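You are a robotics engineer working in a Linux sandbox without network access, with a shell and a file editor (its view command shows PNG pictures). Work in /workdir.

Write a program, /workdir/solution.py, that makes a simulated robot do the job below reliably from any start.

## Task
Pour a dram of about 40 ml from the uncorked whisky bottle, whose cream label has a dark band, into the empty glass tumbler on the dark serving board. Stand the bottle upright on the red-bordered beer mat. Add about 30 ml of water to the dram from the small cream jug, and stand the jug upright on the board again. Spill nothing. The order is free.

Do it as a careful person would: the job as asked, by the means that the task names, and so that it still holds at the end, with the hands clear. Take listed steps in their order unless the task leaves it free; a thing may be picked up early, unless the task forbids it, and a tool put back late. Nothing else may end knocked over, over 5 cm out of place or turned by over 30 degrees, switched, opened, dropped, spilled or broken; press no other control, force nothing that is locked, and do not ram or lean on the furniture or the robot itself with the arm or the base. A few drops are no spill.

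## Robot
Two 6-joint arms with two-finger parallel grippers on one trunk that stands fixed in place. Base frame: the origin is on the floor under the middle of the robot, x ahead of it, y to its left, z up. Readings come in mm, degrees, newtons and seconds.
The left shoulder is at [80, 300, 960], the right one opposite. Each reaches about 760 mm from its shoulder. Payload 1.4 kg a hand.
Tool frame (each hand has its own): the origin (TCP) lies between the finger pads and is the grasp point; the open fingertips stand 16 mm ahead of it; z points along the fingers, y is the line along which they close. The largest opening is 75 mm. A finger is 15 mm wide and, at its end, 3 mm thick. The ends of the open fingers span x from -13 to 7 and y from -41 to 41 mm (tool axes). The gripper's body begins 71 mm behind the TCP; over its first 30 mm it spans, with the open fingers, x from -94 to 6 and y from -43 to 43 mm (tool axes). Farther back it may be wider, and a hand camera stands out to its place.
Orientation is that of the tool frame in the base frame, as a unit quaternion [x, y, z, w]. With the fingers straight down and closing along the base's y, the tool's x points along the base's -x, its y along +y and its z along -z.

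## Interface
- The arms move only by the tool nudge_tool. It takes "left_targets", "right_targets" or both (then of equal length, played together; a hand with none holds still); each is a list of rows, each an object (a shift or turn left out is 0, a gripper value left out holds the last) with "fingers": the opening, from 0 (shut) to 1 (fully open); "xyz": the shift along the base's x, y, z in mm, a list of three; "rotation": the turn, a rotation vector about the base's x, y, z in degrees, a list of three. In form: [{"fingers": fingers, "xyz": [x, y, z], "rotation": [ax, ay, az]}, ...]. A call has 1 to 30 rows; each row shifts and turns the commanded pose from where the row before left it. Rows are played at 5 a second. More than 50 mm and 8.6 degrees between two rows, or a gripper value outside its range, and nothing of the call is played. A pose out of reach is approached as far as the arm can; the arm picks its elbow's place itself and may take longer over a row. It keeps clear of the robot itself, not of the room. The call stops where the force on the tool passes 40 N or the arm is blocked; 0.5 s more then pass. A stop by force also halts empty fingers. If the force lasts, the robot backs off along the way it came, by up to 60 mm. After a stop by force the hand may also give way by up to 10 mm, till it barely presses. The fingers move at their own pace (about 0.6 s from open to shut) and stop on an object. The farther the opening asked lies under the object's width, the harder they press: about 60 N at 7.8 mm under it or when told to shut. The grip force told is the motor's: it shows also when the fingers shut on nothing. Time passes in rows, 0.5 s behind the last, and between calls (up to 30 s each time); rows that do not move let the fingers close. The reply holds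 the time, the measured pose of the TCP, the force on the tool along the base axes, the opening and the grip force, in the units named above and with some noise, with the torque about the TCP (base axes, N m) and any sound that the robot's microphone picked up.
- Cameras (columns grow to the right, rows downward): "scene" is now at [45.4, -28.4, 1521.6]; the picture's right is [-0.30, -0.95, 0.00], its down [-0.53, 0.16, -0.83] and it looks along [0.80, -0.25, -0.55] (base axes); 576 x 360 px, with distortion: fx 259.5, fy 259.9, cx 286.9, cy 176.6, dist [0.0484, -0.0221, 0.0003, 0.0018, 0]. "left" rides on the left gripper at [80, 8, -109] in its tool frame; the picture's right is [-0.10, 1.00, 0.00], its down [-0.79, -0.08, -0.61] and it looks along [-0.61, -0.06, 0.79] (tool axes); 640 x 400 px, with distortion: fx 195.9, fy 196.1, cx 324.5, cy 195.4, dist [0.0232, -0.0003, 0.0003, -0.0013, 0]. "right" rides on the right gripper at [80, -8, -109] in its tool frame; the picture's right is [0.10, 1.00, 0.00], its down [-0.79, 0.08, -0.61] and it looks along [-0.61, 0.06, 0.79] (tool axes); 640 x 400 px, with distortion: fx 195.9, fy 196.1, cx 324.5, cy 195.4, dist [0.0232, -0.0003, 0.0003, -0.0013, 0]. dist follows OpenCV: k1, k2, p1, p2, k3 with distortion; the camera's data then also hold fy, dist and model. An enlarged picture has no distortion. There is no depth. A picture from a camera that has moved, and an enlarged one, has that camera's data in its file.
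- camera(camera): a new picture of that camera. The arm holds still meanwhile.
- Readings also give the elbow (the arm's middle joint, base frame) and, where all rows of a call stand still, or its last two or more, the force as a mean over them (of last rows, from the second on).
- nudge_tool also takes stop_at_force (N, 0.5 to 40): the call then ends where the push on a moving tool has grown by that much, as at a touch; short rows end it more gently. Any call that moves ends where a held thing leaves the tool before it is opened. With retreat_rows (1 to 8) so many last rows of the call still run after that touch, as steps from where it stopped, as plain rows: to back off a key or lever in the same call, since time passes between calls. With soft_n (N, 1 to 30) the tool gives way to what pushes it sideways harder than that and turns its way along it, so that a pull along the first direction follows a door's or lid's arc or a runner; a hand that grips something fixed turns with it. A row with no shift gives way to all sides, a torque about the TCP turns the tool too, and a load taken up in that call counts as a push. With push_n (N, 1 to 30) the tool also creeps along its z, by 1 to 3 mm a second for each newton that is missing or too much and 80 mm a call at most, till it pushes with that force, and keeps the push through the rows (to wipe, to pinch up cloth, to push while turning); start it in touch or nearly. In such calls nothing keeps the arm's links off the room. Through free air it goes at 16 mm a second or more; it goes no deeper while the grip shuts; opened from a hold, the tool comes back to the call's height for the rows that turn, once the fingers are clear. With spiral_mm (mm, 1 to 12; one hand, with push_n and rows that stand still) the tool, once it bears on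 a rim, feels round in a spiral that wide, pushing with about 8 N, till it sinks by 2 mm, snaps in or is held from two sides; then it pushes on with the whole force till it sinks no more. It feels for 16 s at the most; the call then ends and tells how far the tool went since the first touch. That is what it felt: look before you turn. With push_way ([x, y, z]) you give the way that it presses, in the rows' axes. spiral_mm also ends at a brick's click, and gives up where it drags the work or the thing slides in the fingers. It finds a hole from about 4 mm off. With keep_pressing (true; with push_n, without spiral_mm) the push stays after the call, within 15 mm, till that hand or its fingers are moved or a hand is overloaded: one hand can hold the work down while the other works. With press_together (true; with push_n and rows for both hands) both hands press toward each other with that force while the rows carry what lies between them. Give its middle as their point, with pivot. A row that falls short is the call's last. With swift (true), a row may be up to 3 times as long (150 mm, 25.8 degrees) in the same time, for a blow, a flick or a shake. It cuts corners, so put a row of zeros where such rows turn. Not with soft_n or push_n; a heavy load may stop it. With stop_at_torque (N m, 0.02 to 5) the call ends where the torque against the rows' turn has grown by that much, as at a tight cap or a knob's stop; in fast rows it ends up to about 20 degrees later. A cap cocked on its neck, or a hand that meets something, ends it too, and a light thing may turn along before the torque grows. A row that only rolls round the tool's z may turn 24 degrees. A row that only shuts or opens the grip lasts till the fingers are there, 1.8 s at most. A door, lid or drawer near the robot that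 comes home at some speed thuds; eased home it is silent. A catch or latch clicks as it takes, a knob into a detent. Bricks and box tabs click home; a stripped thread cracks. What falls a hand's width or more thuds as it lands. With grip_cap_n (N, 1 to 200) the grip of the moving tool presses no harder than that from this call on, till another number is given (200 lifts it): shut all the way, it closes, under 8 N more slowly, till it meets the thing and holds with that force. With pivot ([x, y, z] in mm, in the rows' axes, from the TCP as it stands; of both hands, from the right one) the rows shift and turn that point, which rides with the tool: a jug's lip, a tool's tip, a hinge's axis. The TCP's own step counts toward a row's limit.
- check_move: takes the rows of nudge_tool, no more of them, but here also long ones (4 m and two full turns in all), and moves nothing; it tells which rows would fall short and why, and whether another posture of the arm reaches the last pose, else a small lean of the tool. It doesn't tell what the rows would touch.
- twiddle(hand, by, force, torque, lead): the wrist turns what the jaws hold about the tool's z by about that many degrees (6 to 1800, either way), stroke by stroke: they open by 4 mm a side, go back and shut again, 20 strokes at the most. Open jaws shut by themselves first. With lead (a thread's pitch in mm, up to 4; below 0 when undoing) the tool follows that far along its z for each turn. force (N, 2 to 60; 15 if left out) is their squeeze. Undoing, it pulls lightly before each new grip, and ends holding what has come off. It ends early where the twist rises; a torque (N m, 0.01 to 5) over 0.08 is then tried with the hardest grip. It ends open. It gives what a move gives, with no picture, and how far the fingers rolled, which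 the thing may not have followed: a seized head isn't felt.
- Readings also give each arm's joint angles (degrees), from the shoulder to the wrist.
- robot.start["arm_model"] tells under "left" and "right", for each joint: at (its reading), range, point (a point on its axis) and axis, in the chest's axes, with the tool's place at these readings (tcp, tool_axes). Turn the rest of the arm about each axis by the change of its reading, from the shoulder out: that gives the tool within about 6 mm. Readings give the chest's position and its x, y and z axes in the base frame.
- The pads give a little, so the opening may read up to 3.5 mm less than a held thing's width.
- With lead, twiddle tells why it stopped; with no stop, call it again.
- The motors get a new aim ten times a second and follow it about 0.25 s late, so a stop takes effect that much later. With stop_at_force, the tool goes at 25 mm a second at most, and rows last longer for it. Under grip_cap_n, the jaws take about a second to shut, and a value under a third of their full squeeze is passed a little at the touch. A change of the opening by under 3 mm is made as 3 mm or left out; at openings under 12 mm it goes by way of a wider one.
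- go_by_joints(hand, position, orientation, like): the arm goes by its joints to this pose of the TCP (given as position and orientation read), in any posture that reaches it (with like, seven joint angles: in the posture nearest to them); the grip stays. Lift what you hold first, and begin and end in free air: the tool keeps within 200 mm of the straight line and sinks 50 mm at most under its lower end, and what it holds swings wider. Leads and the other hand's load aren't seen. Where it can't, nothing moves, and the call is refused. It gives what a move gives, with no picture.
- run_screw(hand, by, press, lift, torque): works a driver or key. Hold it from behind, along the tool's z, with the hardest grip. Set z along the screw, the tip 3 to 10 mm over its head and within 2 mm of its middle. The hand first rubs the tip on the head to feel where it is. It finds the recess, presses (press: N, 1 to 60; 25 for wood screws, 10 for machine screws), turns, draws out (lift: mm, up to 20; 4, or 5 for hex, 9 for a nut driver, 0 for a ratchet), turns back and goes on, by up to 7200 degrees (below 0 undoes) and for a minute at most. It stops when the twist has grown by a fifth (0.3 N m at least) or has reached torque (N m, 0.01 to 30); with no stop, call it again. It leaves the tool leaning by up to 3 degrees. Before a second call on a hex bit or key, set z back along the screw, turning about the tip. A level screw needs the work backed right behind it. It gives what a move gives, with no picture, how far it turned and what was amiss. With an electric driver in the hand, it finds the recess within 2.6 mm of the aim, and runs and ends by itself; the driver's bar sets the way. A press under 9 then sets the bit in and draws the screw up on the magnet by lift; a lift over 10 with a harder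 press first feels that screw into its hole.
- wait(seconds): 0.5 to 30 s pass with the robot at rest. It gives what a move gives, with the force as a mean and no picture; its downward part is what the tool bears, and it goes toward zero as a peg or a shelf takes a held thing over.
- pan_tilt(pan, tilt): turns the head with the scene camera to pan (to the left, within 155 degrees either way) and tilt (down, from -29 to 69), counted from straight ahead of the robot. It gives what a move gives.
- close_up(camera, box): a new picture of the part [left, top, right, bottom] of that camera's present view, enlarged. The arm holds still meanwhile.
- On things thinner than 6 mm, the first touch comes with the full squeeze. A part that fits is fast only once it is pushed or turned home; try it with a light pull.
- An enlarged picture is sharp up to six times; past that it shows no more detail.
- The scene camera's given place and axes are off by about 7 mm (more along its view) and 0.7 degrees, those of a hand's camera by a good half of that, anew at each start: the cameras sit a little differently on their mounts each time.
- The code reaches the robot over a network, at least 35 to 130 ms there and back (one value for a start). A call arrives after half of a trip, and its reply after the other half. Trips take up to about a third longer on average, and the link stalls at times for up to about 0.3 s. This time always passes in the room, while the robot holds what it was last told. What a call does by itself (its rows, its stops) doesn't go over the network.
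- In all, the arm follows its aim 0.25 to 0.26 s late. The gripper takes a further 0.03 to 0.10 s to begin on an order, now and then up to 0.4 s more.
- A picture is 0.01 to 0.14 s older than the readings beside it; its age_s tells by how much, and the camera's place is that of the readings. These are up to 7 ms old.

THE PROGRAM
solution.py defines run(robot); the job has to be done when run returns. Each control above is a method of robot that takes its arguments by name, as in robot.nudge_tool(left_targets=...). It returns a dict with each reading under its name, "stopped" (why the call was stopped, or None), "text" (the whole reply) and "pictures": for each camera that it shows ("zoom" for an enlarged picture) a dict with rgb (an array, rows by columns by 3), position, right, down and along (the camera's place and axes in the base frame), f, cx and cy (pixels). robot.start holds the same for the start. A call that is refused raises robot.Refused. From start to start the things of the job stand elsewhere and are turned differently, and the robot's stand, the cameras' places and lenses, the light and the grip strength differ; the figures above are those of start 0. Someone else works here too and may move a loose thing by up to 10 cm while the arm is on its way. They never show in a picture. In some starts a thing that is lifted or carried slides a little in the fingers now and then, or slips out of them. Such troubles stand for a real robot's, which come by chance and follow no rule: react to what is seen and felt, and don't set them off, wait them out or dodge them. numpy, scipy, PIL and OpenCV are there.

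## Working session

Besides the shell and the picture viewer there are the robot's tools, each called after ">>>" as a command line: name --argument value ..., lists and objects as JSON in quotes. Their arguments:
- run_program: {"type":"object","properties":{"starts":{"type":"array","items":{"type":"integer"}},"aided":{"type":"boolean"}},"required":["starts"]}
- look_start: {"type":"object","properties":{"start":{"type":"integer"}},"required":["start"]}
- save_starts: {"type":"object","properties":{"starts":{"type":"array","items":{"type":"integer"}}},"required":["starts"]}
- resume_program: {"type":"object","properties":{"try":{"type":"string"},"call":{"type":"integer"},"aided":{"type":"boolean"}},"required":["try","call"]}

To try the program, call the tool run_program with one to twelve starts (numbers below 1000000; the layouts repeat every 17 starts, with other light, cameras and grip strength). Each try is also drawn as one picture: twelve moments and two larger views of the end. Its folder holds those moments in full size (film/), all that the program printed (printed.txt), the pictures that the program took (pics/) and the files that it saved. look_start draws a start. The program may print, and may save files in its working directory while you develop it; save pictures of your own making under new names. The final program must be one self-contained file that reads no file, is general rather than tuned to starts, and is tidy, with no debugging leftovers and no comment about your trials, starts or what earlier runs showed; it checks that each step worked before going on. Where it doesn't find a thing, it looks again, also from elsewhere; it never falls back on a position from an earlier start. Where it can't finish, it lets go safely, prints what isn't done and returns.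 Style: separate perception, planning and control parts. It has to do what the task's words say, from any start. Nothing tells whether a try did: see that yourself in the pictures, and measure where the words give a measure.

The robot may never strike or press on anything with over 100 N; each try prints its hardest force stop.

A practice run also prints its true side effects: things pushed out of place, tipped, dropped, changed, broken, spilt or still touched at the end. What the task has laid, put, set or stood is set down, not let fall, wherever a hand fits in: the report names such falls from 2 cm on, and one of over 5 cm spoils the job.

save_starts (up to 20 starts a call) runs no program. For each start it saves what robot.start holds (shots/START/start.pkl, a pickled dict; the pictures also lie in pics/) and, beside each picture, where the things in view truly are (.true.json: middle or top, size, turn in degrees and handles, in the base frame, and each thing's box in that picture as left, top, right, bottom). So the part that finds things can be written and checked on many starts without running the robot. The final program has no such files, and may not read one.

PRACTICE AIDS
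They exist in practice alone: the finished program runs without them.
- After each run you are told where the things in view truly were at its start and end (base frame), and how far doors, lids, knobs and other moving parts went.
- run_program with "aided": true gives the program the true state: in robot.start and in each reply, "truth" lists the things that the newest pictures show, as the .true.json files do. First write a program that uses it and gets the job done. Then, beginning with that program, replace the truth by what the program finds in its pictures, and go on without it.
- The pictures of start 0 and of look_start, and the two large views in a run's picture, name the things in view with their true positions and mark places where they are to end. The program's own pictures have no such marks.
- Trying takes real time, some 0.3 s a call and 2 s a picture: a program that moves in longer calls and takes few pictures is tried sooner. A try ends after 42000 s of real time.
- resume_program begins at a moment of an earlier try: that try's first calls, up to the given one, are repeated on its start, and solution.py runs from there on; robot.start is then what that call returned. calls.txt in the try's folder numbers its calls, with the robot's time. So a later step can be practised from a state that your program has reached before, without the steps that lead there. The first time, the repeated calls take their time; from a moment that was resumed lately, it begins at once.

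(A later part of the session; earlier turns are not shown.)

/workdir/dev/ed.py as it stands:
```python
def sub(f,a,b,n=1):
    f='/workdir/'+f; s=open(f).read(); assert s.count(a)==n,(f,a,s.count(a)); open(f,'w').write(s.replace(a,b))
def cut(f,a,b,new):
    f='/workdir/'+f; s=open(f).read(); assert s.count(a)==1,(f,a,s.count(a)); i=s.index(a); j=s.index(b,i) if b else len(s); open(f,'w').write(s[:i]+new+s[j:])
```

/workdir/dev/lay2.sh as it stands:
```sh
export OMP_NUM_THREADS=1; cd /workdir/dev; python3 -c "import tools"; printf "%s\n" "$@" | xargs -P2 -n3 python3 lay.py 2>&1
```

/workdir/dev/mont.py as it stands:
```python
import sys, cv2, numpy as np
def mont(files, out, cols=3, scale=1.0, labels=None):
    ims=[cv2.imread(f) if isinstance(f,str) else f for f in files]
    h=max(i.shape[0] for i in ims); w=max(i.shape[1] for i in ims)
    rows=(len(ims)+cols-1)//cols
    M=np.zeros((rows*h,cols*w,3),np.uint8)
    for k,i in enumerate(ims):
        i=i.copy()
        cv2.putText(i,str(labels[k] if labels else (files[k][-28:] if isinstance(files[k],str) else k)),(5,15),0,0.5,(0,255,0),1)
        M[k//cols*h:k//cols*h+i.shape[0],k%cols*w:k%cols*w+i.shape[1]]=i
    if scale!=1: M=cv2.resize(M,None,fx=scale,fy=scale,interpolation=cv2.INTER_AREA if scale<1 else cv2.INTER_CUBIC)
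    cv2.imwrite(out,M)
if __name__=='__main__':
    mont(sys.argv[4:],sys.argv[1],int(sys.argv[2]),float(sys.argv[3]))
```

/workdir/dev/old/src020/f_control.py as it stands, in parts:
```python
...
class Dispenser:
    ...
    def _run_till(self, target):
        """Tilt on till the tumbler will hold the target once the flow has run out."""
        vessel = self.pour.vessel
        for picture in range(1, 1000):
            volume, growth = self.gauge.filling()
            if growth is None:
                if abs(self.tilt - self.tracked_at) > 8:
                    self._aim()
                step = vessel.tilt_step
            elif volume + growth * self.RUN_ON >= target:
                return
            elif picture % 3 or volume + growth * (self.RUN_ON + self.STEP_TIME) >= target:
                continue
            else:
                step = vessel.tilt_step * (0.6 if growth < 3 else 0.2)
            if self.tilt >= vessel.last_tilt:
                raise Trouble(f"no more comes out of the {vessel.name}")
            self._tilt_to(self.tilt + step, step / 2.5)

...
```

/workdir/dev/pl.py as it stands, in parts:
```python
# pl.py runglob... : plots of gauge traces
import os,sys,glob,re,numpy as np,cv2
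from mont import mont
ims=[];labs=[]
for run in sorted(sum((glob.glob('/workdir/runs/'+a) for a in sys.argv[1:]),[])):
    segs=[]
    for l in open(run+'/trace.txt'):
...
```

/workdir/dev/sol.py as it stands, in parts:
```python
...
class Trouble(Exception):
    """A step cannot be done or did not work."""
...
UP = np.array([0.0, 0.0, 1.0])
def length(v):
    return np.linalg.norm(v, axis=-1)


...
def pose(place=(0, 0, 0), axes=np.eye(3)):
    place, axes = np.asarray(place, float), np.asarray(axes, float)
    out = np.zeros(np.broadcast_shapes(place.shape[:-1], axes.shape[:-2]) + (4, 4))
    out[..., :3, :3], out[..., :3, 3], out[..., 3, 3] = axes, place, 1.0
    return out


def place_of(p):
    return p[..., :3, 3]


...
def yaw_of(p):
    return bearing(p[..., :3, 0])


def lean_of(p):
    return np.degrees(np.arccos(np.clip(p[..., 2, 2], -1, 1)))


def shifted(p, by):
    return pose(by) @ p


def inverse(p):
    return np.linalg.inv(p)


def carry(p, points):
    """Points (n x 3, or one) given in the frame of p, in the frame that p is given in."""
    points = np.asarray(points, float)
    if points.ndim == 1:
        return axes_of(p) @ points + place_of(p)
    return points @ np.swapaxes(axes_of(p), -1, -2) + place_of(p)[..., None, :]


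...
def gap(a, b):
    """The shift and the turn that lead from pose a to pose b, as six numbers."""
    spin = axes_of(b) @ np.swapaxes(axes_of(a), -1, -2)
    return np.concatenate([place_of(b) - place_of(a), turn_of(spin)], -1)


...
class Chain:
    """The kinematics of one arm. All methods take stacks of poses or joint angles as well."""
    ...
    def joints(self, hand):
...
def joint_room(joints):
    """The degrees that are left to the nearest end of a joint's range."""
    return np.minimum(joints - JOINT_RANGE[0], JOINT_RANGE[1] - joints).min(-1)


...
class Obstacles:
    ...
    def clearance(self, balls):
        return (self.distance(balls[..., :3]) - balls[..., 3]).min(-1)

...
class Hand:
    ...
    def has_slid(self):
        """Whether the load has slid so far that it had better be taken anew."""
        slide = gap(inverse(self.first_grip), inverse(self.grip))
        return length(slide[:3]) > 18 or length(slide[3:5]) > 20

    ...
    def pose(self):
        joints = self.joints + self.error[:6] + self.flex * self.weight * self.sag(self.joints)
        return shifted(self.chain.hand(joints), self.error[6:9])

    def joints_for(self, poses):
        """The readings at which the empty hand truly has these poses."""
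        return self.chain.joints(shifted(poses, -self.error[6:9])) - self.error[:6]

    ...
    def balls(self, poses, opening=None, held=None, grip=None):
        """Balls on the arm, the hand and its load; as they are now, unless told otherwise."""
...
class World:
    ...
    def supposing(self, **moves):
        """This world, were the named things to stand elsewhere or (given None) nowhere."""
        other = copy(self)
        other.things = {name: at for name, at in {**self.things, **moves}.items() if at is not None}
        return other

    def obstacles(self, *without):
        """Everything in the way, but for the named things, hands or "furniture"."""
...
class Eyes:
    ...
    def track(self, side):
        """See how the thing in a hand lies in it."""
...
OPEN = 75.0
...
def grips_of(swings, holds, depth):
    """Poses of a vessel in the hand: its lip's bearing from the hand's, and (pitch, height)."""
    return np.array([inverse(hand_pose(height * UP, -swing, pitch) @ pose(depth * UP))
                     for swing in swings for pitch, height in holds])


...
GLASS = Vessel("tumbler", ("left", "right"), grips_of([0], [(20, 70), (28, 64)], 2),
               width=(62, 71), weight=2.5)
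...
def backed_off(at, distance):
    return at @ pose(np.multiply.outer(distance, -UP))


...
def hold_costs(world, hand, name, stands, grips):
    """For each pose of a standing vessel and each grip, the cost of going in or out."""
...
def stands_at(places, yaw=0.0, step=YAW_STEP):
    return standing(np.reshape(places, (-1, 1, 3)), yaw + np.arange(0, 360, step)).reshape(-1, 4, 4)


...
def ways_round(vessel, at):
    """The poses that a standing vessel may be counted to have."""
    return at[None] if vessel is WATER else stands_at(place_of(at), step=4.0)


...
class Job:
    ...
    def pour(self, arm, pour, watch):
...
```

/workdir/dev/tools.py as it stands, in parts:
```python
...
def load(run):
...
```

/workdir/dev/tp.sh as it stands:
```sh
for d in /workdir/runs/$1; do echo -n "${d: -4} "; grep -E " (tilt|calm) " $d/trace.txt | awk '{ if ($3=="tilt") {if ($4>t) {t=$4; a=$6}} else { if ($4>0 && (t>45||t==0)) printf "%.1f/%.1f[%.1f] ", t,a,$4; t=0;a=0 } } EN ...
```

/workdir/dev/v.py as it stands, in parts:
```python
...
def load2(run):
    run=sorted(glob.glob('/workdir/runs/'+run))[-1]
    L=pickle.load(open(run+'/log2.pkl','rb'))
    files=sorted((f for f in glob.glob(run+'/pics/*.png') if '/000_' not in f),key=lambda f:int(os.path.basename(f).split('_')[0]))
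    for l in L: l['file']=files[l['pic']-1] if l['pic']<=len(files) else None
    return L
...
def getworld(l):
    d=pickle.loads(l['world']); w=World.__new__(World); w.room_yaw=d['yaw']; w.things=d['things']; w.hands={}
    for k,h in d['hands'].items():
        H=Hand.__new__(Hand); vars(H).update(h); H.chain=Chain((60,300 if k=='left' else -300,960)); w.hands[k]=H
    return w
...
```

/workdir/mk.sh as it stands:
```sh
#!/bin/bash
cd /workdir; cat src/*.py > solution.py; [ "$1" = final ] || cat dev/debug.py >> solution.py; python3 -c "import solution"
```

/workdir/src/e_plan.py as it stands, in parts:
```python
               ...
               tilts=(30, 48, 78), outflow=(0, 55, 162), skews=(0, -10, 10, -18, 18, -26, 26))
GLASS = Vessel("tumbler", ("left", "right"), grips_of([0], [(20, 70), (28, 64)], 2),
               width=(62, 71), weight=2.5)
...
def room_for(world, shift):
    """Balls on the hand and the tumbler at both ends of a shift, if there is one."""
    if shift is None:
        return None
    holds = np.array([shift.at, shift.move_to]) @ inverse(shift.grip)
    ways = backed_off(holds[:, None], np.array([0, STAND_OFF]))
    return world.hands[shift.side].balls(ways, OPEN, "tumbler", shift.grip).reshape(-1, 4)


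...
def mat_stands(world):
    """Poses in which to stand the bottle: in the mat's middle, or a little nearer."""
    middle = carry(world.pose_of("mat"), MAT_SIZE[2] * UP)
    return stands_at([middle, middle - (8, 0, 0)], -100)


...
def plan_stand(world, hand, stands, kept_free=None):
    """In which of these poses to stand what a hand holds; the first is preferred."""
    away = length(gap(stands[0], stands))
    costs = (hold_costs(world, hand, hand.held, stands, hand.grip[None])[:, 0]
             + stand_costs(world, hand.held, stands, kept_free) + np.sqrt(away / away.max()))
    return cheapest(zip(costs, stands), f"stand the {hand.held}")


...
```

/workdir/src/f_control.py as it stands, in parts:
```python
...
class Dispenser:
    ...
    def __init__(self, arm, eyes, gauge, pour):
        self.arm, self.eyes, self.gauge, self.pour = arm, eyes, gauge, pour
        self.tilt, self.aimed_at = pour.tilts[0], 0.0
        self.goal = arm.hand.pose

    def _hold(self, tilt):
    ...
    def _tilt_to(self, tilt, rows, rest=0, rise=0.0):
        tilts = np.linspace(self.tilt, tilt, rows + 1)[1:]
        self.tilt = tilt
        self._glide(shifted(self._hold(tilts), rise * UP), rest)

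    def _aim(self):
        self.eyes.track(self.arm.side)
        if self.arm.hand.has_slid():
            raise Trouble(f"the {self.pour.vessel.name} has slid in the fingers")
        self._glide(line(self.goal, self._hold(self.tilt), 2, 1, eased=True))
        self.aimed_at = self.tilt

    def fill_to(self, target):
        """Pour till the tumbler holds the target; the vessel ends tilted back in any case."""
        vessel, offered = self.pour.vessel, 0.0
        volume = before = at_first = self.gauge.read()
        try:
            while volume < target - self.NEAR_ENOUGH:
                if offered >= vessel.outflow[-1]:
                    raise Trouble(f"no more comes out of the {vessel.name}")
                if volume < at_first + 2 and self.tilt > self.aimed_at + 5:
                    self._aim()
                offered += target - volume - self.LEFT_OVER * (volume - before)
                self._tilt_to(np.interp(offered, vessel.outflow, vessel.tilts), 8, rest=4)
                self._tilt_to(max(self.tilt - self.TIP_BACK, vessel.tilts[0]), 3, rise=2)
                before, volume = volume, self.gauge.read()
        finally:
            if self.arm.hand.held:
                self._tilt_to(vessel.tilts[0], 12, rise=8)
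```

```bash
cd /workdir/dev && cat > t17.py <<'E'
from tools import *
from v import load2,getworld
L=load2('025_start320')
print(len(L),[(i,l['n'],l['tag']) for i,l in enumerate(L) if l['tag'].endswith('look_round/locate')][:8])
l=[l for l in L if l['n']==199] or [L[199]]
w=getworld(l[0]); w.poor_views=[]
for k,v in w.things.items(): print(k,place_of(v).round(),round(yaw_of(v)))
for s,h in w.hands.items(): print(s,h.error.round(1))
tum=w.things['tumbler']; st=ways_round(GLASS,tum)
w2=w.supposing(jug=None)
for side in('right','left'):
  h=w.hands[side]
  for pitch,height,depth in[(20,70,2),(20,70,-4),(16,72,2),(16,72,-4),(14,74,-4),(12,76,-4),(10,76,-4),(20,70,-8)]:
    G=grips_of([0],[(pitch,height)],depth)
    holds=st@inverse(G[0])
    j=h.joints_for(holds); j2=h.joints_for(shifted(holds,25*UP))
    poses=backed_off(holds[:,None],np.linspace(0,85,4))
    room=w2.obstacles('left','right','tumbler').clearance(h.balls(poses,OPEN)).min(1)
    c=hold_costs(w2,h,'tumbler',st,G)[:,0]
    k=np.argmax(j2[:,2]-100*(joint_room(j)<-20))
    print(side,pitch,height,depth,'elbow',j[k,2].round(),j2[k,2].round(),'room',room[k].round(),'cost',c.min().round(2))
E
python3 t17.py
```

```text
184 [(4, 9, 'look_round/locate'), (5, 10, 'look_round/locate'), (95, 198, 'look_round/locate'), (96, 199, 'look_round/locate'), (101, 204, 'look_round/locate'), (102, 205, 'look_round/locate'), (107, 210, 'look_round/locate'), (108, 211, 'look_round/locate')]
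board [ 691. -164.  903.] 5
jug [ 628. -162.  931.] 93
bottle [721. 295. 903.] 5
jar [ 655. -296.  931.] 5
tumbler [702. -22. 931.] 5
dasher [735. -95. 931.] 5
mat [718. 292. 903.] -40
left [-0.2  0.1 -0.3 -0.8  2.  -0.9 -1.5 -2.3 -1.4  0.1]
right [-1.2  0.5  0.1 -1.2  3.7  2.1 -1.8 -9.6 -0.   0.1]
right 20 70 2 elbow -51.0 -62.0 room 10.0 cost inf
right 20 70 -4 elbow -46.0 -55.0 room 12.0 cost 1.4
right 16 72 2 elbow -41.0 -47.0 room 3.0 cost 1.78
right 16 72 -4 elbow -37.0 -43.0 room 4.0 cost 1.02
right 14 74 -4 elbow -34.0 -39.0 room 2.0 cost 2.42
right 12 76 -4 elbow -31.0 -36.0 room -1.0 cost inf
right 10 76 -4 elbow -28.0 -32.0 room -5.0 cost inf
right 20 70 -8 elbow -44.0 -52.0 room 13.0 cost 0.58
left 20 70 2 elbow -76.0 -76.0 room 10.0 cost inf
left 20 70 -4 elbow -76.0 -76.0 room 12.0 cost inf
left 16 72 2 elbow -52.0 -63.0 room 8.0 cost inf
left 16 72 -4 elbow -47.0 -56.0 room 11.0 cost 1.7
left 14 74 -4 elbow -43.0 -50.0 room 10.0 cost 0.36
left 12 76 -4 elbow -39.0 -45.0 room 9.0 cost 0.08
left 10 76 -4 elbow -36.0 -41.0 room 8.0 cost 0.02
left 20 70 -8 elbow -76.0 -76.0 room 13.0 cost inf
```

```bash
cd /workdir && for r in runs/024_* runs/025_*; do n=$(grep -c "slipped" $r/trace.txt); [ $n -gt 0 ] && { echo $r; grep -E "take |TROUBLE|STOPPED|SOUND" $r/trace.txt | cut -c1-170; }; done
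```

```text
runs/024_start215
 10   10.4 take bottle left [ 698.6  210.3 1040.7] h-6 p4 d -90  dt 1.43
186  196.4 take jug right [ 607.9 -108.6 1000. ] h62 p30 d 36 MOVE [ 614.4 -104.7  931. ] y22 l0.0 dt 29.35
224  276.6 take jug right [ 614.6 -101.3 1000. ] h56 p30 d -29 MOVE [ 614.4 -104.6  931. ] y-43 l0.0 dt 19.27
263  347.4 take jug left [ 615.6 -104.5  998.4] h-14 p20 d -29  dt 17.44
278  391.0 STOPPED stopped in row 7 (left hand): the held thing left the tool; the commanded pose is now the measured one
278  391.0 TROUBLE pick_up/grip/follow the jug slipped out of the fingers
288  402.4 take jug left [ 618.2 -107.1  998.4] h-17 p20 d -29  dt 17.74
runs/025_start306
 10   10.1 take bottle left [ 674.3    6.2 1040.7] h-26 p4 d -90  dt 1.44
191  203.9 take jug right [ 548.7 -289.5  998.4] h9 p20 d -122 MOVE [ 532.9 -269.7  931. ] y-86 l0.0 dt 36.21
214  265.6 STOPPED stopped in row 8 (right hand): the held thing left the tool; the commanded pose is now the measured one
214  265.6 TROUBLE stand/travel/follow the jug slipped out of the fingers
224  274.7 take jug right [ 514.  -276.  1003.1] h20 p50 d -122 MOVE [ 532.9 -269.6  931. ] y-86 l0.0 dt 34.79
273  364.9 take jug right [ 529.3 -272.  1001.6] h-51 p40 d -43 MOVE [ 532.9 -269.7  931. ] y-29 l0.0 dt 29.50
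321  458.1 take jug right [ 531.1 -274.2  998.4] h-5 p20 d -22  dt 2.13
runs/025_start312
 10   10.5 take bottle left [ 536.5  196.  1040.7] h-14 p4 d -90  dt 1.04
186  196.5 take jug right [ 574.  -152.3  998.4] h14 p20 d -151 MOVE [585.  -95.9 931. ] y-166 l0.0 dt 22.17
230  273.5 take jug right [ 581.4 -100.6 1001.6] h45 p40 d 151 MOVE [ 586.1 -127.8  931. ] y130 l0.0 dt 21.20
249  323.9 STOPPED stopped in row 6 (right hand): the held thing left the tool; the commanded pose is now the measured one
249  323.9 TROUBLE pick_up/grip/follow the jug slipped out of the fingers
259  333.9 take jug right [ 579.1 -101.7 1001.6] h47 p40 d 151 MOVE [ 586.4 -127.9  931. ] y130 l0.0 dt 23.56
310  423.0 take jug left [ 584.7 -126.7  998.4] h-17 p20 d 151 MOVE [584.8 -95.9 931. ] y79 l0.0 dt 18.50
327  469.1 STOPPED stopped in row 6 (left hand): the held thing left the tool; the commanded pose is now the measured one
327  469.1 TROUBLE pick_up/grip/follow the jug slipped out of the fingers
337  480.5 take jug left [ 581.6 -123.6  998.4] h-15 p20 d 151 MOVE [584.5 -95.9 931. ] y79 l0.0 dt 19.67
377  555.0 take jug right [ 574.5  -95.7 1001.6] h55 p40 d 36 MOVE [ 586.9 -127.9  931. ] y43 l0.0 dt 16.17
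397  598.5 STOPPED stopped in row 11 (right hand): the held thing left the tool; the commanded pose is now the measured one
397  598.5 TROUBLE stand/travel/follow the jug slipped out of the fingers
407  608.6 take tumbler left [ 697.8   22.  1000.3] h-32 p20 d -0 MOVE [568.7  10.8 931. ] y-32 l0.0 dt 15.57
449  677.3 take jug right [ 582.7 -111.2  998.4] h49 p20 d 29  dt 14.95
483  729.4 STOPPED stopped in row 4 (right hand): the held thing left the tool; the commanded pose is now the measured one
483  729.4 TROUBLE pour/travel/follow the jug slipped out of the fingers
494  743.3 take jug right [584.1 -96.8 998.4] h49 p20 d 29  dt 2.60
runs/025_start318
 52   68.6 take bottle left [ 547.3  113.4 1040.7] h-22 p4 d -90  dt 1.03
234  258.6 take jug left [ 566.4 -175.9  998.4] h-43 p20 d 137 MOVE [ 560.4 -144.4  931. ] y65 l0.0 dt 23.18
264  322.3 TROUBLE stand/set_down/settle the left hand does not get to its aim
294  367.6 take jug right [ 569.1  -42.3 1001.6] h52 p40 d 36 MOVE [ 562.9 -176.4  931. ] y43 l0.0 dt 21.98
343  453.3 take tumbler right [ 693.9  -23.8 1000.3] h4 p20 d -0 MOVE [545.3 -72.9 931. ] y4 l0.0 dt 15.20
392  532.5 take jug right [ 557.8 -180.7  998.4] h22 p20 d 22  dt 2.57
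407  558.9 STOPPED stopped in row 6 (right hand): the held thing left the tool; the commanded pose is now the measured one
407  558.9 TROUBLE pick_up/grip/follow the jug slipped out of the fingers
417  568.0 take jug right [ 562.6 -179.6  998.4] h18 p20 d 22  dt 2.77
434  597.0 STOPPED stopped in row 7 (right hand): the held thing left the tool; the commanded pose is now the measured one
434  597.0 TROUBLE pick_up/grip/follow the jug slipped out of the fingers
444  606.2 take jug right [ 564.4 -178.4  998.4] h9 p20 d 22  dt 2.77
455  623.8 TROUBLE pick_up/confirm the jug is not seen where it stood
462  628.4 take jug right [ 564.9 -178.7  998.4] h9 p20 d 22  dt 2.82
```

```bash
cd /workdir && for x in "025_start312 243 250" "025_start312 321 328" "025_start312 389 398" "025_start312 460 484" "025_start318 400 408" "025_start318 427 435" "025_start306 205 215" "024_start215 272 279"; do set -- $x; echo == $1; awk -v a=$2 -v b=$3 '$1>=a && $1<=b' runs/$1/trace.txt | grep -E "follow|fit|grip" | sed -E 's/bias \[[^]]*\]//; s/ +/ /g' | cut -c1-130 | tail -7; done
```

```text
== 025_start312
244 315.4 follow right 2 [ 581.1 -99. 1001.6] miss [ 1.6 -0.4 2.2 0.1 -0.2 -0.1] w 0.00 o 74.70
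245 316.7 follow right 2 [ 581.1 -99. 1001.6] miss [ 0.2 0.5 -2.3 0. 0.1 0.4] w 0.00 o 74.70
246 318.1 follow right 2 [ 581.1 -99. 1001.6] miss [-1.1 -0.3 1.1 -0.2 0.4 0.1] w 0.00 o 74.70
246 318.1 > grip
248 321.7 follow right 6 [ 580.7 -99.1 1008.2] miss [-1.5 -0.9 -1.8 -0.2 0.6 -0.5] w 3.00 o 61.40
249 323.9 TROUBLE pick_up/grip/follow the jug slipped out of the fingers
250 324.7 follow right 1 [ 590.5 -96.2 1049.1] miss [ 0.2 -0.9 -0.2 0. -0.1 -0.3] w 0.00 o 0.00
== 025_start312
322 461.4 follow left 2 [ 586.6 -123.6 998.4] miss [ 0.4 -0.8 1.3 -0.1 -0.3 0.2] w 0.00 o 75.00
323 462.5 follow left 1 [ 586.6 -123.6 998.4] miss [-0.6 0.9 -6. 0.8 0.4 -0.2] w 0.00 o 75.00
324 463.9 follow left 2 [ 586.6 -123.6 998.4] miss [ 1.1 0.2 -0.5 -0.3 0. -0.1] w 0.00 o 75.00
324 463.9 > grip
326 467.0 follow left 6 [ 587.8 -123.6 1003.1] miss [-0.3 1.7 -4.8 0.4 0.5 0.1] w 3.00 o 61.40
327 469.1 TROUBLE pick_up/grip/follow the jug slipped out of the fingers
328 469.9 follow left 1 [ 593. -129. 1043.8] miss [-0.6 -0.5 1.1 0. -0.2 -0.1] w 0.00 o 0.00
== 025_start312
391 592.1 follow right 6 [ 574.4 -95.9 1005.8] miss [-0.1 -0.3 -4.4 -0.1 0.3 -0.2] w 3.00 o 61.10
392 594.1 follow right 5 [ 574.4 -95.9 1025.8] miss [-1.8 -0.1 -2.5 -0.1 0.2 0.1] w 3.00 o 61.10
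396 594.1 fit jug [ 0.1 1.1 1.6 -0.7 -1. 2.6] score 0.53 [('s', 0.57, 0.46), ('l', 0.55, 0.43), ('r', 0.49, 0.76)] dt 0.32
396 594.1 fit jug [ 0.1 1.1 1.6 -0.7 -1. 2.5] score 0.53 [('s', 0.57, 0.46), ('l', 0.54, 0.43), ('r', 0.49, 0.76)] dt 0.18
396 594.1 fit jug [ 0.2 1.1 15.6 -0.7 -1.1 2.5] score 0.53 [('s', 0.57, 0.46), ('l', 0.54, 0.43), ('r', 0.49, 0.76)] dt 0.19
397 598.5 TROUBLE stand/travel/follow the jug slipped out of the fingers
398 599.2 follow right 1 [ 589.2 -119.2 1079.2] miss [-0.8 -0.2 -0.6 -0.3 0.3 0.3] w 0.00 o 0.00
== 025_start312
474 722.5 fit tumbler [ 1.9 -0.2 0. 0. 0. 0. ] score 0.53 [('l', 0.42, 1.0), ('s', 0.63, 1.0)] dt 0.19
475 725.3 follow left 6 [ 409.2 92.8 1068.5] miss [-0.7 -0.1 -1. 0.2 0.1 -0.4] w 0.00 o 75.00
478 725.3 fit tumbler [-1.6 1.2 0. 0. 0. 0. ] score 0.56 [('l', 0.46, 1.0), ('s', 0.65, 1.0)] dt 0.19
479 727.6 follow right 2 [ 583.3 -108.5 1040.6] miss [-0.5 0.5 -1.4 -0. -0.2 0.1] w 3.09 o 62.00
482 727.6 fit tumbler [ 0.1 -0. 0. 0. 0. 0. ] score 0.58 [('l', 0.49, 1.0), ('s', 0.66, 1.0)] dt 0.18
483 729.4 TROUBLE pour/travel/follow the jug slipped out of the fingers
484 733.5 follow left 15 [ 300. 360. 1080.] miss [-1.9 2.4 2. -0.2 0. -0.2] w 0.00 o 75.00
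== 025_start318
401 550.0 follow right 2 [ 520. -193.5 1013.8] miss [-0.1 0.3 0.4 -0.2 -0. -0.1] w 0.00 o 75.00
403 550.0 fit jug [-2. -1.3 0. 0. 0. -1. ] score 0.32 [('r', 0.32, 1.0)] dt 0.12
404 553.0 follow right 7 [ 557.8 -180.6 998.4] miss [-0.5 -0.4 -0. -0.2 0.2 0.2] w 0.00 o 75.00
404 553.0 > grip
406 556.6 follow right 6 [ 558. -180.8 1004.6] miss [ 0.4 0.3 -2.6 0.2 0.4 -0.1] w 3.00 o 61.20
407 558.9 TROUBLE pick_up/grip/follow the jug slipped out of the fingers
408 559.6 follow right 1 [ 568.2 -179.2 1057.7] miss [ 0.5 -0.4 0.5 0. -0.3 -0.2] w 0.00 o 0.00
== 025_start318
429 588.6 follow right 7 [ 562.5 -179.9 998.4] miss [-1.3 -0.8 -0.6 -0.2 0.2 -0.1] w 0.00 o 75.00
430 589.7 follow right 1 [ 562.5 -179.9 998.4] miss [ 0.6 1.2 1.8 0.1 -0.4 0.1] w 0.00 o 75.00
431 591.1 follow right 2 [ 562.5 -179.9 998.4] miss [ 0.8 0. -0.1 0.2 0.3 -0.1] w 0.00 o 75.00
431 591.1 > grip
433 594.7 follow right 6 [ 563.6 -180.7 1003.5] miss [ 0.5 -0.2 -2.9 0. 0.3 0.1] w 3.00 o 61.20
434 597.0 TROUBLE pick_up/grip/follow the jug slipped out of the fingers
435 597.8 follow right 1 [ 570.9 -178.7 1053.1] miss [ 0.4 -1.2 -0.1 -0. -0. -0. ] w 0.00 o 0.00
== 025_start306
208 259.5 follow right 6 [ 549.4 -289.9 1004. ] miss [-1. -0.1 -2.8 0.2 0.5 -0.1] w 3.00 o 61.90
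209 261.5 follow right 5 [ 549.4 -289.9 1024. ] miss [-0.5 0.3 -1.8 -0.2 -0. 0.1] w 3.00 o 61.90
213 261.5 fit jug [-2.4 -0.1 1.1 4.1 2.7 -1.1] score 0.45 [('s', 0.57, 0.49), ('l', 0.56, 0.5), ('r', 0.29, 0.77)] dt 0.28
213 261.5 fit jug [-1.6 -1.3 2.3 1.4 -0.1 1.1] score 0.45 [('s', 0.66, 0.49), ('l', 0.38, 0.5), ('r', 0.34, 0.72)] dt 0.19
213 261.5 fit jug [-1.6 -1.3 16.3 1.3 -0.1 1. ] score 0.45 [('s', 0.65, 0.5), ('l', 0.39, 0.5), ('r', 0.35, 0.72)] dt 0.20
214 265.6 TROUBLE stand/travel/follow the jug slipped out of the fingers
215 266.4 follow right 1 [ 507.8 -268.4 1049.3] miss [-0.1 -0. 0. -0. 0. -0. ] w 0.00 o 0.00
== 024_start215
273 380.7 fit jug [-0. 0.5 0. 0. 0. 0.6] score 0.33 [('l', 0.33, 1.0)] dt 0.13
274 383.7 follow left 8 [ 614.9 -101.2 998.4] miss [ 0.5 -0.8 1.6 -0.1 -0.1 -0. ] w 0.00 o 74.60
275 385.1 follow left 2 [ 614.9 -101.2 998.4] miss [ 0.7 -0.3 -0.8 -0.1 -0. 0.1] w 0.00 o 74.60
275 385.1 > grip
277 388.7 follow left 6 [ 616.7 -101.3 1000.4] miss [-0.7 1.2 -3.6 0.2 0.2 0.1] w 3.00 o 61.40
278 391.0 TROUBLE pick_up/grip/follow the jug slipped out of the fingers
279 391.7 follow left 1 [ 621.9 -105.7 1048.5] miss [-0.5 -1.2 0.1 -0.1 -0.2 -0.2] w 0.00 o 0.00
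```

```bash
cd /workdir && for r in runs/*; do f=$r/trace.txt; [ -f $f ] || continue; j=$(grep -c "take jug" $f); b=$(grep -c "take bottle" $f); t=$(grep -c "take tumbler" $f); n=$(grep -cE "left the tool" $f); echo -n "$(basename $r | sed s/_start/:/) j$j b$b t$t s$n | "; done; echo; grep -l "left the tool" runs/*/printed.txt | tr '\n' ' '; grep -h "slipped out" runs/*/printed.txt | sed -E 's/^[0-9 ]*//' | sort | uniq -c
```

```text
013:5 j0 b0 t0 s1 | 014:2 j0 b0 t0 s0 | 014:4 j0 b0 t0 s0 | 014:5 j0 b0 t0 s0 | 015:1 j0 b0 t0 s0 | 015:4 j0 b0 t0 s0 | 015:9 j0 b0 t0 s0 | 016:4 j0 b0 t0 s0 | 017:4 j0 b0 t0 s0 | 018:4 j0 b0 t0 s0 | 019:19 j3 b1 t0 s1 | 019:23 j4 b1 t1 s0 | 019:25 j2 b1 t0 s0 | 019:29 j0 b2 t0 s0 | 020:51 j2 b1 t0 s0 | 020:52 j1 b1 t0 s0 | 020:54 j1 b1 t1 s0 | 020:56 j2 b1 t0 s0 | 020:58 j1 b1 t0 s0 | 020:60 j2 b2 t1 s1 | 020:61 j1 b2 t0 s1 | 020:62 j6 b2 t0 s2 | 020:63 j2 b1 t1 s0 | 020:64 j2 b1 t0 s0 | 020:65 j2 b1 t1 s0 | 020:67 j4 b1 t0 s0 | 022:109 j1 b0 t0 s0 | 022:112 j1 b0 t1 s1 | 022:126 j1 b0 t0 s0 | 022:129 j2 b0 t0 s1 | 022:24 j1 b0 t0 s0 | 022:27 j1 b0 t0 s0 | 022:41 j2 b0 t0 s1 | 022:44 j1 b0 t0 s0 | 022:75 j1 b0 t0 s0 | 022:78 j1 b0 t0 s0 | 022:92 j1 b0 t0 s0 | 022:95 j1 b0 t1 s0 | 024:204 j5 b1 t0 s0 | 024:206 j2 b1 t0 s0 | 024:208 j1 b1 t0 s0 | 024:209 j2 b1 t1 s0 | 024:210 j5 b1 t1 s0 | 024:211 j1 b1 t0 s0 | 024:212 j4 b1 t0 s0 | 024:214 j1 b1 t0 s0 | 024:215 j4 b1 t0 s1 | 024:217 j2 b1 t1 s0 | 024:218 j3 b1 t1 s0 | 024:220 j4 b1 t0 s0 | 025:306 j4 b1 t0 s1 | 025:307 j2 b1 t0 s0 | 025:309 j1 b1 t1 s0 | 025:312 j8 b1 t1 s4 | 025:313 j1 b1 t0 s0 | 025:315 j2 b1 t1 s0 | 025:316 j1 b1 t0 s0 | 025:317 j3 b1 t0 s0 | 025:318 j6 b1 t1 s2 | 025:320 j1 b1 t0 s0 | 025:321 j2 b1 t0 s0 | 025:322 j4 b1 t0 s0 | 
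runs/013_start5/printed.txt runs/019_start19/printed.txt runs/020_start60/printed.txt runs/020_start61/printed.txt runs/020_start62/printed.txt runs/022_start112/printed.txt runs/022_start129/printed.txt runs/022_start41/printed.txt runs/024_start215/printed.txt runs/025_start306/printed.txt runs/025_start312/printed.txt runs/025_start318/printed.txt       3 Looking again, as the bottle slipped out of the fingers.
     12 Looking again, as the jug slipped out of the fingers.
      1 Looking again, as the tumbler slipped out of the fingers.
```

```bash
cd /workdir && cat > /tmp/e.py <<'E'
import sys; sys.path.insert(0,'/workdir/dev')
from ed import *
sub('src/e_plan.py','grips_of([0], [(20, 70), (28, 64)], 2)','grips_of([0], [(14, 74), (20, 70), (28, 64)], -4)')
sub('dev/lay.py',"    return w\ndef put","""    import os
    if os.environ.get('SH'):
        sh=eval(os.environ['SH']); w.things={k:shifted(v,(*sh,0)) for k,v in w.things.items()}
    return w
def put""")
E
python3 /tmp/e.py && ./mk.sh && SH="(14,-6)" timeout 560 bash dev/lay2.sh 14 6 12 9 10 3 5 16 | cut -c1-420
```

```text
9 | b0.2 W0.1 | jr h51 p50 d43 c0.0 MOVE [  9 -32 -51] | tl h-32 p28 d0 c0.0 MOVE [-29 -16   0] | jr h22 p20 d22 c0.0 pour108/-26+0 g21 c0.58 w144,326 W0.1 | 51s
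14 | b0.2 W0.1 | jr h-30 p20 d122 c0.1 MOVE [  8  -8 -13] | jr h36 p40 d43 c0.4 MOVE [  0   0 -36] | tr h24 p20 d0 c1.2 MOVE [-85 -45   0] | jr h14 p20 d29 c0.0 pour102/-26+0 g18 c1.15 w132,326 W0.1 | tl h-32 p14 d0 c0.0 MOVE [69 42  0] | 67s
10 FAIL bl h-26 p4 d-90 c0.0 there is no free way to stand the bottle [74, 66, 56, 1381, 1131]
3 | b0.2 W0.1 | tr h4 p28 d0 c0.0 MOVE [-113  -27    0] | jr h15 p30 d29 c0.0 pour90/-10+0 g24 c0.32 w132,326 W0.1 | tr h4 p28 d0 c0.0 MOVE [113  27   0] | 25s
5 | b0.2 W0.0 | jr h54 p40 d36 c0.5 MOVE [  7 -32 -47] | tl h-32 p28 d0 c0.0 MOVE [-16 -29   0] | jr h14 p20 d29 c0.0 pour102/-26+0 g18 c0.77 w132,326 W0.1 | 38s
6 | b0.2 W0.1 | jr h-14 p30 d-122 c0.1 MOVE [  3 118  78] | jl h-36 p20 d-22 c0.0 MOVE [  7 -96   0] | tl h-32 p14 d0 c0.0 MOVE [-127  -14    0] | jl h-29 p20 d-29 c0.1 pour252/26+0 g18 c0.73 w-144,378 W0.2 | tl h-32 p14 d0 c0.0 MOVE [127  14   0] | 65s
12 | jr h-29 p20 d137 c0.2 MOVE [  26 -131   43] | b0.2 W0.1 | jr h14 p20 d137 c0.0 MOVE [-34  30 -58] | jr h50 p50 d43 c0.0 MOVE [  0   0 -50] | tl h-32 p14 d0 c0.2 MOVE [-147  -13    0] | jr h22 p20 d22 c0.0 pour108/-18+0 g25 c0.53 w144,326 W0.1 | tl h-36 p14 d0 c0.0 MOVE [136  10   0] | 69s
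16 | b0.2 W0.0 | jr h-24 p30 d-151 c0.5 MOVE [-66  33  45] | jr h-7 p40 d-122 c0.0 MOVE [-10  32  59] | jr h-28 p40 d-43 c0.1 MOVE [ 10 -32  64] | jr h-36 p20 d29 c0.2 pour108/-26+0 g18 c0.73 w138,326 W0.1 | 110s
```

```bash
cd /workdir/dev && cat > t17.py <<'E'
from tools import *
from v import load2,getworld
import lay
d=pickle.load(open(sorted(glob.glob('/workdir/shots/*/start.pkl'))[0],'rb'))
m=d['arm_model']['left']; print([(j['at'],j['range']) for j in (m['joints'] if 'joints' in m else [])])
print(Chain((60,300,960)).joints(pose(d['left_position'],Rotation.from_quat(d['left_orientation']).as_matrix())).round(1))
for run in('025_start316','024_start214','020_start61'):
  L=load2(run)
  l=[l for l in L if l['tag'].endswith('stand/confirm')][0]
  w=getworld(l); h=w.hands['left']
  if len(h.error)<10: continue
  mid=carry(w.things['mat'],2*UP); print(run,mid.round(),round(yaw_of(w.things['mat'])),h.error.round(1))
  for back in(0,8,14,20):
    st=stands_at([mid-(back,0,0)],-100); H=st@inverse(h.grip); j=h.joints_for(H); j2=h.joints_for(shifted(H,25*UP)); k=np.argmax(j[:,2]-200*(np.abs(j[:,3:]).max(1)>88))
    print(back,j[k].round(),j2[k,2].round())
E
python3 t17.py
```

```text
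[]
[-0.3 26.7  3.3 59.8  0.3  0.3]
025_start316 [764. 109. 905.] 15 [ 1.4  0.2  0.4  3.2 -2.4  0.8 16.4  0.3 -1.8  0.1]
0 [-16.  50. -33. -19.  -0.   0.] -38.0
8 [-16.  48. -28. -21.  -0.   0.] -33.0
14 [-17.  46. -26. -22.   0.   0.] -30.0
20 [-17.  45. -23. -23.   0.   0.] -27.0
024_start214 [765. 109. 905.] 14 [ 0.9  0.3  0.7  3.  -2.4  0.8 19.5  3.7 -1.5  0.1]
0 [-16.  50. -31. -20.  -1.  -0.] -36.0
8 [-16.  47. -27. -21.  -1.  -0.] -31.0
14 [-16.  46. -24. -23.  -1.  -0.] -28.0
20 [-17.  44. -21. -24.  -1.  -0.] -25.0
020_start61 [762. 101. 905.] 14 [ 0.7 -0.   0.5  3.6 -2.7  0.4 17.1 -0.2 -0.7  0.1]
0 [-17.  51. -33. -18.   5.   0.] -38.0
8 [-18.  49. -29. -20.   5.   0.] -34.0
14 [-18.  47. -26. -21.   5.   0.] -31.0
20 [-18.  45. -23. -23.   6.   0.] -28.0
```

```bash
cd /workdir && bash dev/tp.sh '025_*' | cut -c1-330
```

```text
t306 95.3/95.4[7.9] 97.8/98.0[28.9] 98.8/98.8[39.5] 68.0/68.0[40.2] [40.2] 49.4/49.1[40.2] 57.8/57.6[43.8] 65.1/64.9[71.7] 
t307 95.3/95.2[14.2] 96.9/97.3[34.6] 97.1/97.4[42.4] 68.0/68.0[43.8] [43.8] 49.4/49.1[43.8] 57.8/57.7[45.2] 65.8/65.8[74.6] 
t309 95.3/95.9[26.8] 95.9/96.4[37.2] 68.0/68.1[37.4] [37.4] 49.4/49.6[37.4] 57.8/57.8[45.9] 63.5/63.3[68.3] 
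t312 95.3/95.9[11.9] 97.2/97.6[28.7] 98.3/98.2[39.5] 68.0/68.0[38.8] [38.8] 49.4/49.4[40.9] 57.1/57.0[63.8] 57.6/57.3[64.5] 58.8/58.5[65.2] 59.7/59.7[68.1] 
t313 95.3/95.6[20.0] 96.5/96.6[36.5] 96.5/96.4[42.8] 68.0/68.2[43.1] [43.1] 49.4/49.7[43.1] 57.8/58.1[52.3] 63.2/63.3[73.9] 
t315 95.3/95.5[10.7] 97.4/98.0[33.6] 97.8/98.3[43.1] 68.0/68.2[41.6] [41.6] 49.9/49.9[40.7] 58.5/58.5[41.9] 66.8/66.8[89.1] 
t316 95.3/95.1[10.5] 97.4/97.8[30.3] 98.3/98.5[40.2] 68.0/67.9[37.4] [37.4] 49.4/49.4[37.9] 57.7/57.5[54.0] 60.7/60.4[68.6] 
t317 95.3/95.5[10.0] 97.5/97.6[31.3] 98.2/98.6[42.6] 68.0/68.1[43.1] [43.1] 49.4/49.2[43.1] 57.8/57.7[43.1] 66.2/65.8[61.6] 68.7/68.5[73.2] 
t318 99.0/99.5[30.3] 99.7/100.4[38.8] 68.0/67.9[40.9] [40.9] 49.2/49.2[41.6] 57.4/57.3[48.8] 63.3/63.1[72.2] 
t320 95.3/95.5[14.9] 96.9/97.0[33.6] 97.2/97.2[42.4] 
t321 99.0/99.2[35.5] 98.9/99.1[40.9] 68.0/68.0[42.4] [42.4] 49.4/49.4[42.4] 57.8/57.7[56.6] 61.6/61.4[72.4] 
t322 99.0/99.1[34.8] 99.0/99.1[41.6] 68.0/68.2[41.6] [41.6] 49.4/49.3[41.6] 57.8/57.8[41.6] 66.2/66.5[67.4] 66.3/66.6[73.2] 
```

```bash
cd /workdir && cat > /tmp/e.py <<'E'
import sys; sys.path.insert(0,'/workdir/dev')
from ed import *
sub('src/e_plan.py','return stands_at([middle, middle - (8, 0, 0)], -100)','return stands_at([middle - (by, 0, 0) for by in (0, 7, 13)], -100)')
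sub('src/e_plan.py','away = length(gap(stands[0], stands))\n','away = length(gap(stands[0], stands) * (2, 2, 2, 1, 1, 1))\n')
sub('src/f_control.py','''        self.tilt, self.aimed_at = pour.tilts[0], 0.0
        self.goal = arm.hand.pose
''','''        self.tilt = self.steepest = pour.tilts[0]
        self.aimed_at, self.goal = 0.0, arm.hand.pose
''')
sub('src/f_control.py','''    def _aim(self):
        self.eyes.track(self.arm.side)
        if self.arm.hand.has_slid():
            raise Trouble(f"the {self.pour.vessel.name} has slid in the fingers")
''','''    def _aim(self):
        """Look at the vessel and bring its lip to its place, without tilting it any farther."""
        hand = self.arm.hand
        supposed = lean_of(hand.pose @ hand.grip)
        self.eyes.track(hand.side)
        if hand.has_slid():
            raise Trouble(f"the {hand.held} has slid in the fingers")
        lag = np.clip(supposed - lean_of(hand.pose @ hand.grip), 0, self.tilt - self.pour.tilts[0])
        self.tilt, self.steepest = self.tilt - lag, self.steepest - lag
''')
sub('src/f_control.py','''        vessel, offered = self.pour.vessel, 0.0
''','''        vessel = self.pour.vessel
''')
sub('src/f_control.py','''                if offered >= vessel.outflow[-1]:
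''','''                if self.steepest >= vessel.tilts[-1]:
''')
sub('src/f_control.py','''                offered += target - volume - self.LEFT_OVER * (volume - before)
                self._tilt_to(np.interp(offered, vessel.outflow, vessel.tilts), 8, rest=4)
''','''                more = target - volume - self.LEFT_OVER * (volume - before)
                outflow = np.interp(self.steepest, vessel.tilts, vessel.outflow) + more
                self.steepest = np.interp(outflow, vessel.outflow, vessel.tilts)
                self._tilt_to(self.steepest, 8, rest=4)
''')
E
python3 /tmp/e.py && ./mk.sh && python3 dev/names.py | head -1; timeout 570 bash dev/lay2.sh 0 1 2 4 7 8 10 11 13 14 15 | cut -c1-330
```

```text
unused defs [] long []
4 | b0.2 W0.0 | jr h22 p20 d29 c0.0 pour96/-18+0 g22 c0.42 w138,326 W0.1 | 8s
7 | b0.2 W0.0 | jr h-59 p30 d-36 c0.4 pour288/18+0 g16 c0.80 w162,378 W0.3 | 30s
8 | b0.2 W0.0 | jr h-22 p20 d-29 c0.1 pour312/18+0 g22 c0.42 w102,326 W0.4 | 8s
10 | b0.2 W0.0 | jr h11 p20 d29 c0.0 pour90/-26+0 g18 c0.89 w144,378 W0.1 | 7s
11 | b0.2 W0.0 | jr h54 p40 d43 c0.3 MOVE [ 10 -32 -47] | tl h-28 p28 d0 c0.0 MOVE [ -5 -27   0] | jr h22 p20 d29 c0.0 pour108/-26+0 g18 c0.85 w138,326 W0.1 | 54s
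0 | b0.2 W0.0 | jr h10 p40 d-122 c1.6 MOVE [-18  18 -46] | jr h22 p50 d-180 c0.1 MOVE [  0   0 -58] | jr h22 p40 d122 c0.1 MOVE [  0   0 -72] | jr h29 p50 d43 c0.5 MOVE [  0   0 -43] | jr h7 p20 d22 c0.0 pour90/-18+0 g25 c0.41 w138,326 W0.1 | 135s
13 | b0.2 W0.1 | jr h52 p50 d43 c0.0 MOVE [ 10 -32 -45] | jr h22 p20 d29 c0.0 pour108/-26+0 g18 c1.01 w138,326 W0.1 | 37s
1 | b0.2 W0.0 | jr h40 p50 d43 c0.0 MOVE [  6  -1 -47] | jr h14 p20 d22 c0.0 pour90/-26+0 g21 c0.58 w132,326 W0.1 | 20s
2 | b0.2 W0.0 | jr h40 p50 d43 c0.5 MOVE [-11  -6 -40] | jr h22 p20 d22 c0.0 pour108/-26+0 g21 c0.57 w144,326 W0.1 | 26s
14 | b0.2 W0.1 | jr h49 p40 d43 c0.8 MOVE [  8  -8 -42] | tl h-32 p14 d0 c0.0 MOVE [-85 -45   0] | jr h22 p20 d29 c0.0 pour102/-26+0 g18 c0.73 w132,326 W0.1 | tl h-32 p14 d0 c0.0 MOVE [85 45  0] | 43s
15 | b0.2 W0.0 | jr h39 p50 d43 c0.0 MOVE [ -1   9 -46] | jr h14 p20 d22 c0.0 pour96/-18+0 g25 c0.42 w138,326 W0.1 | 20s
```

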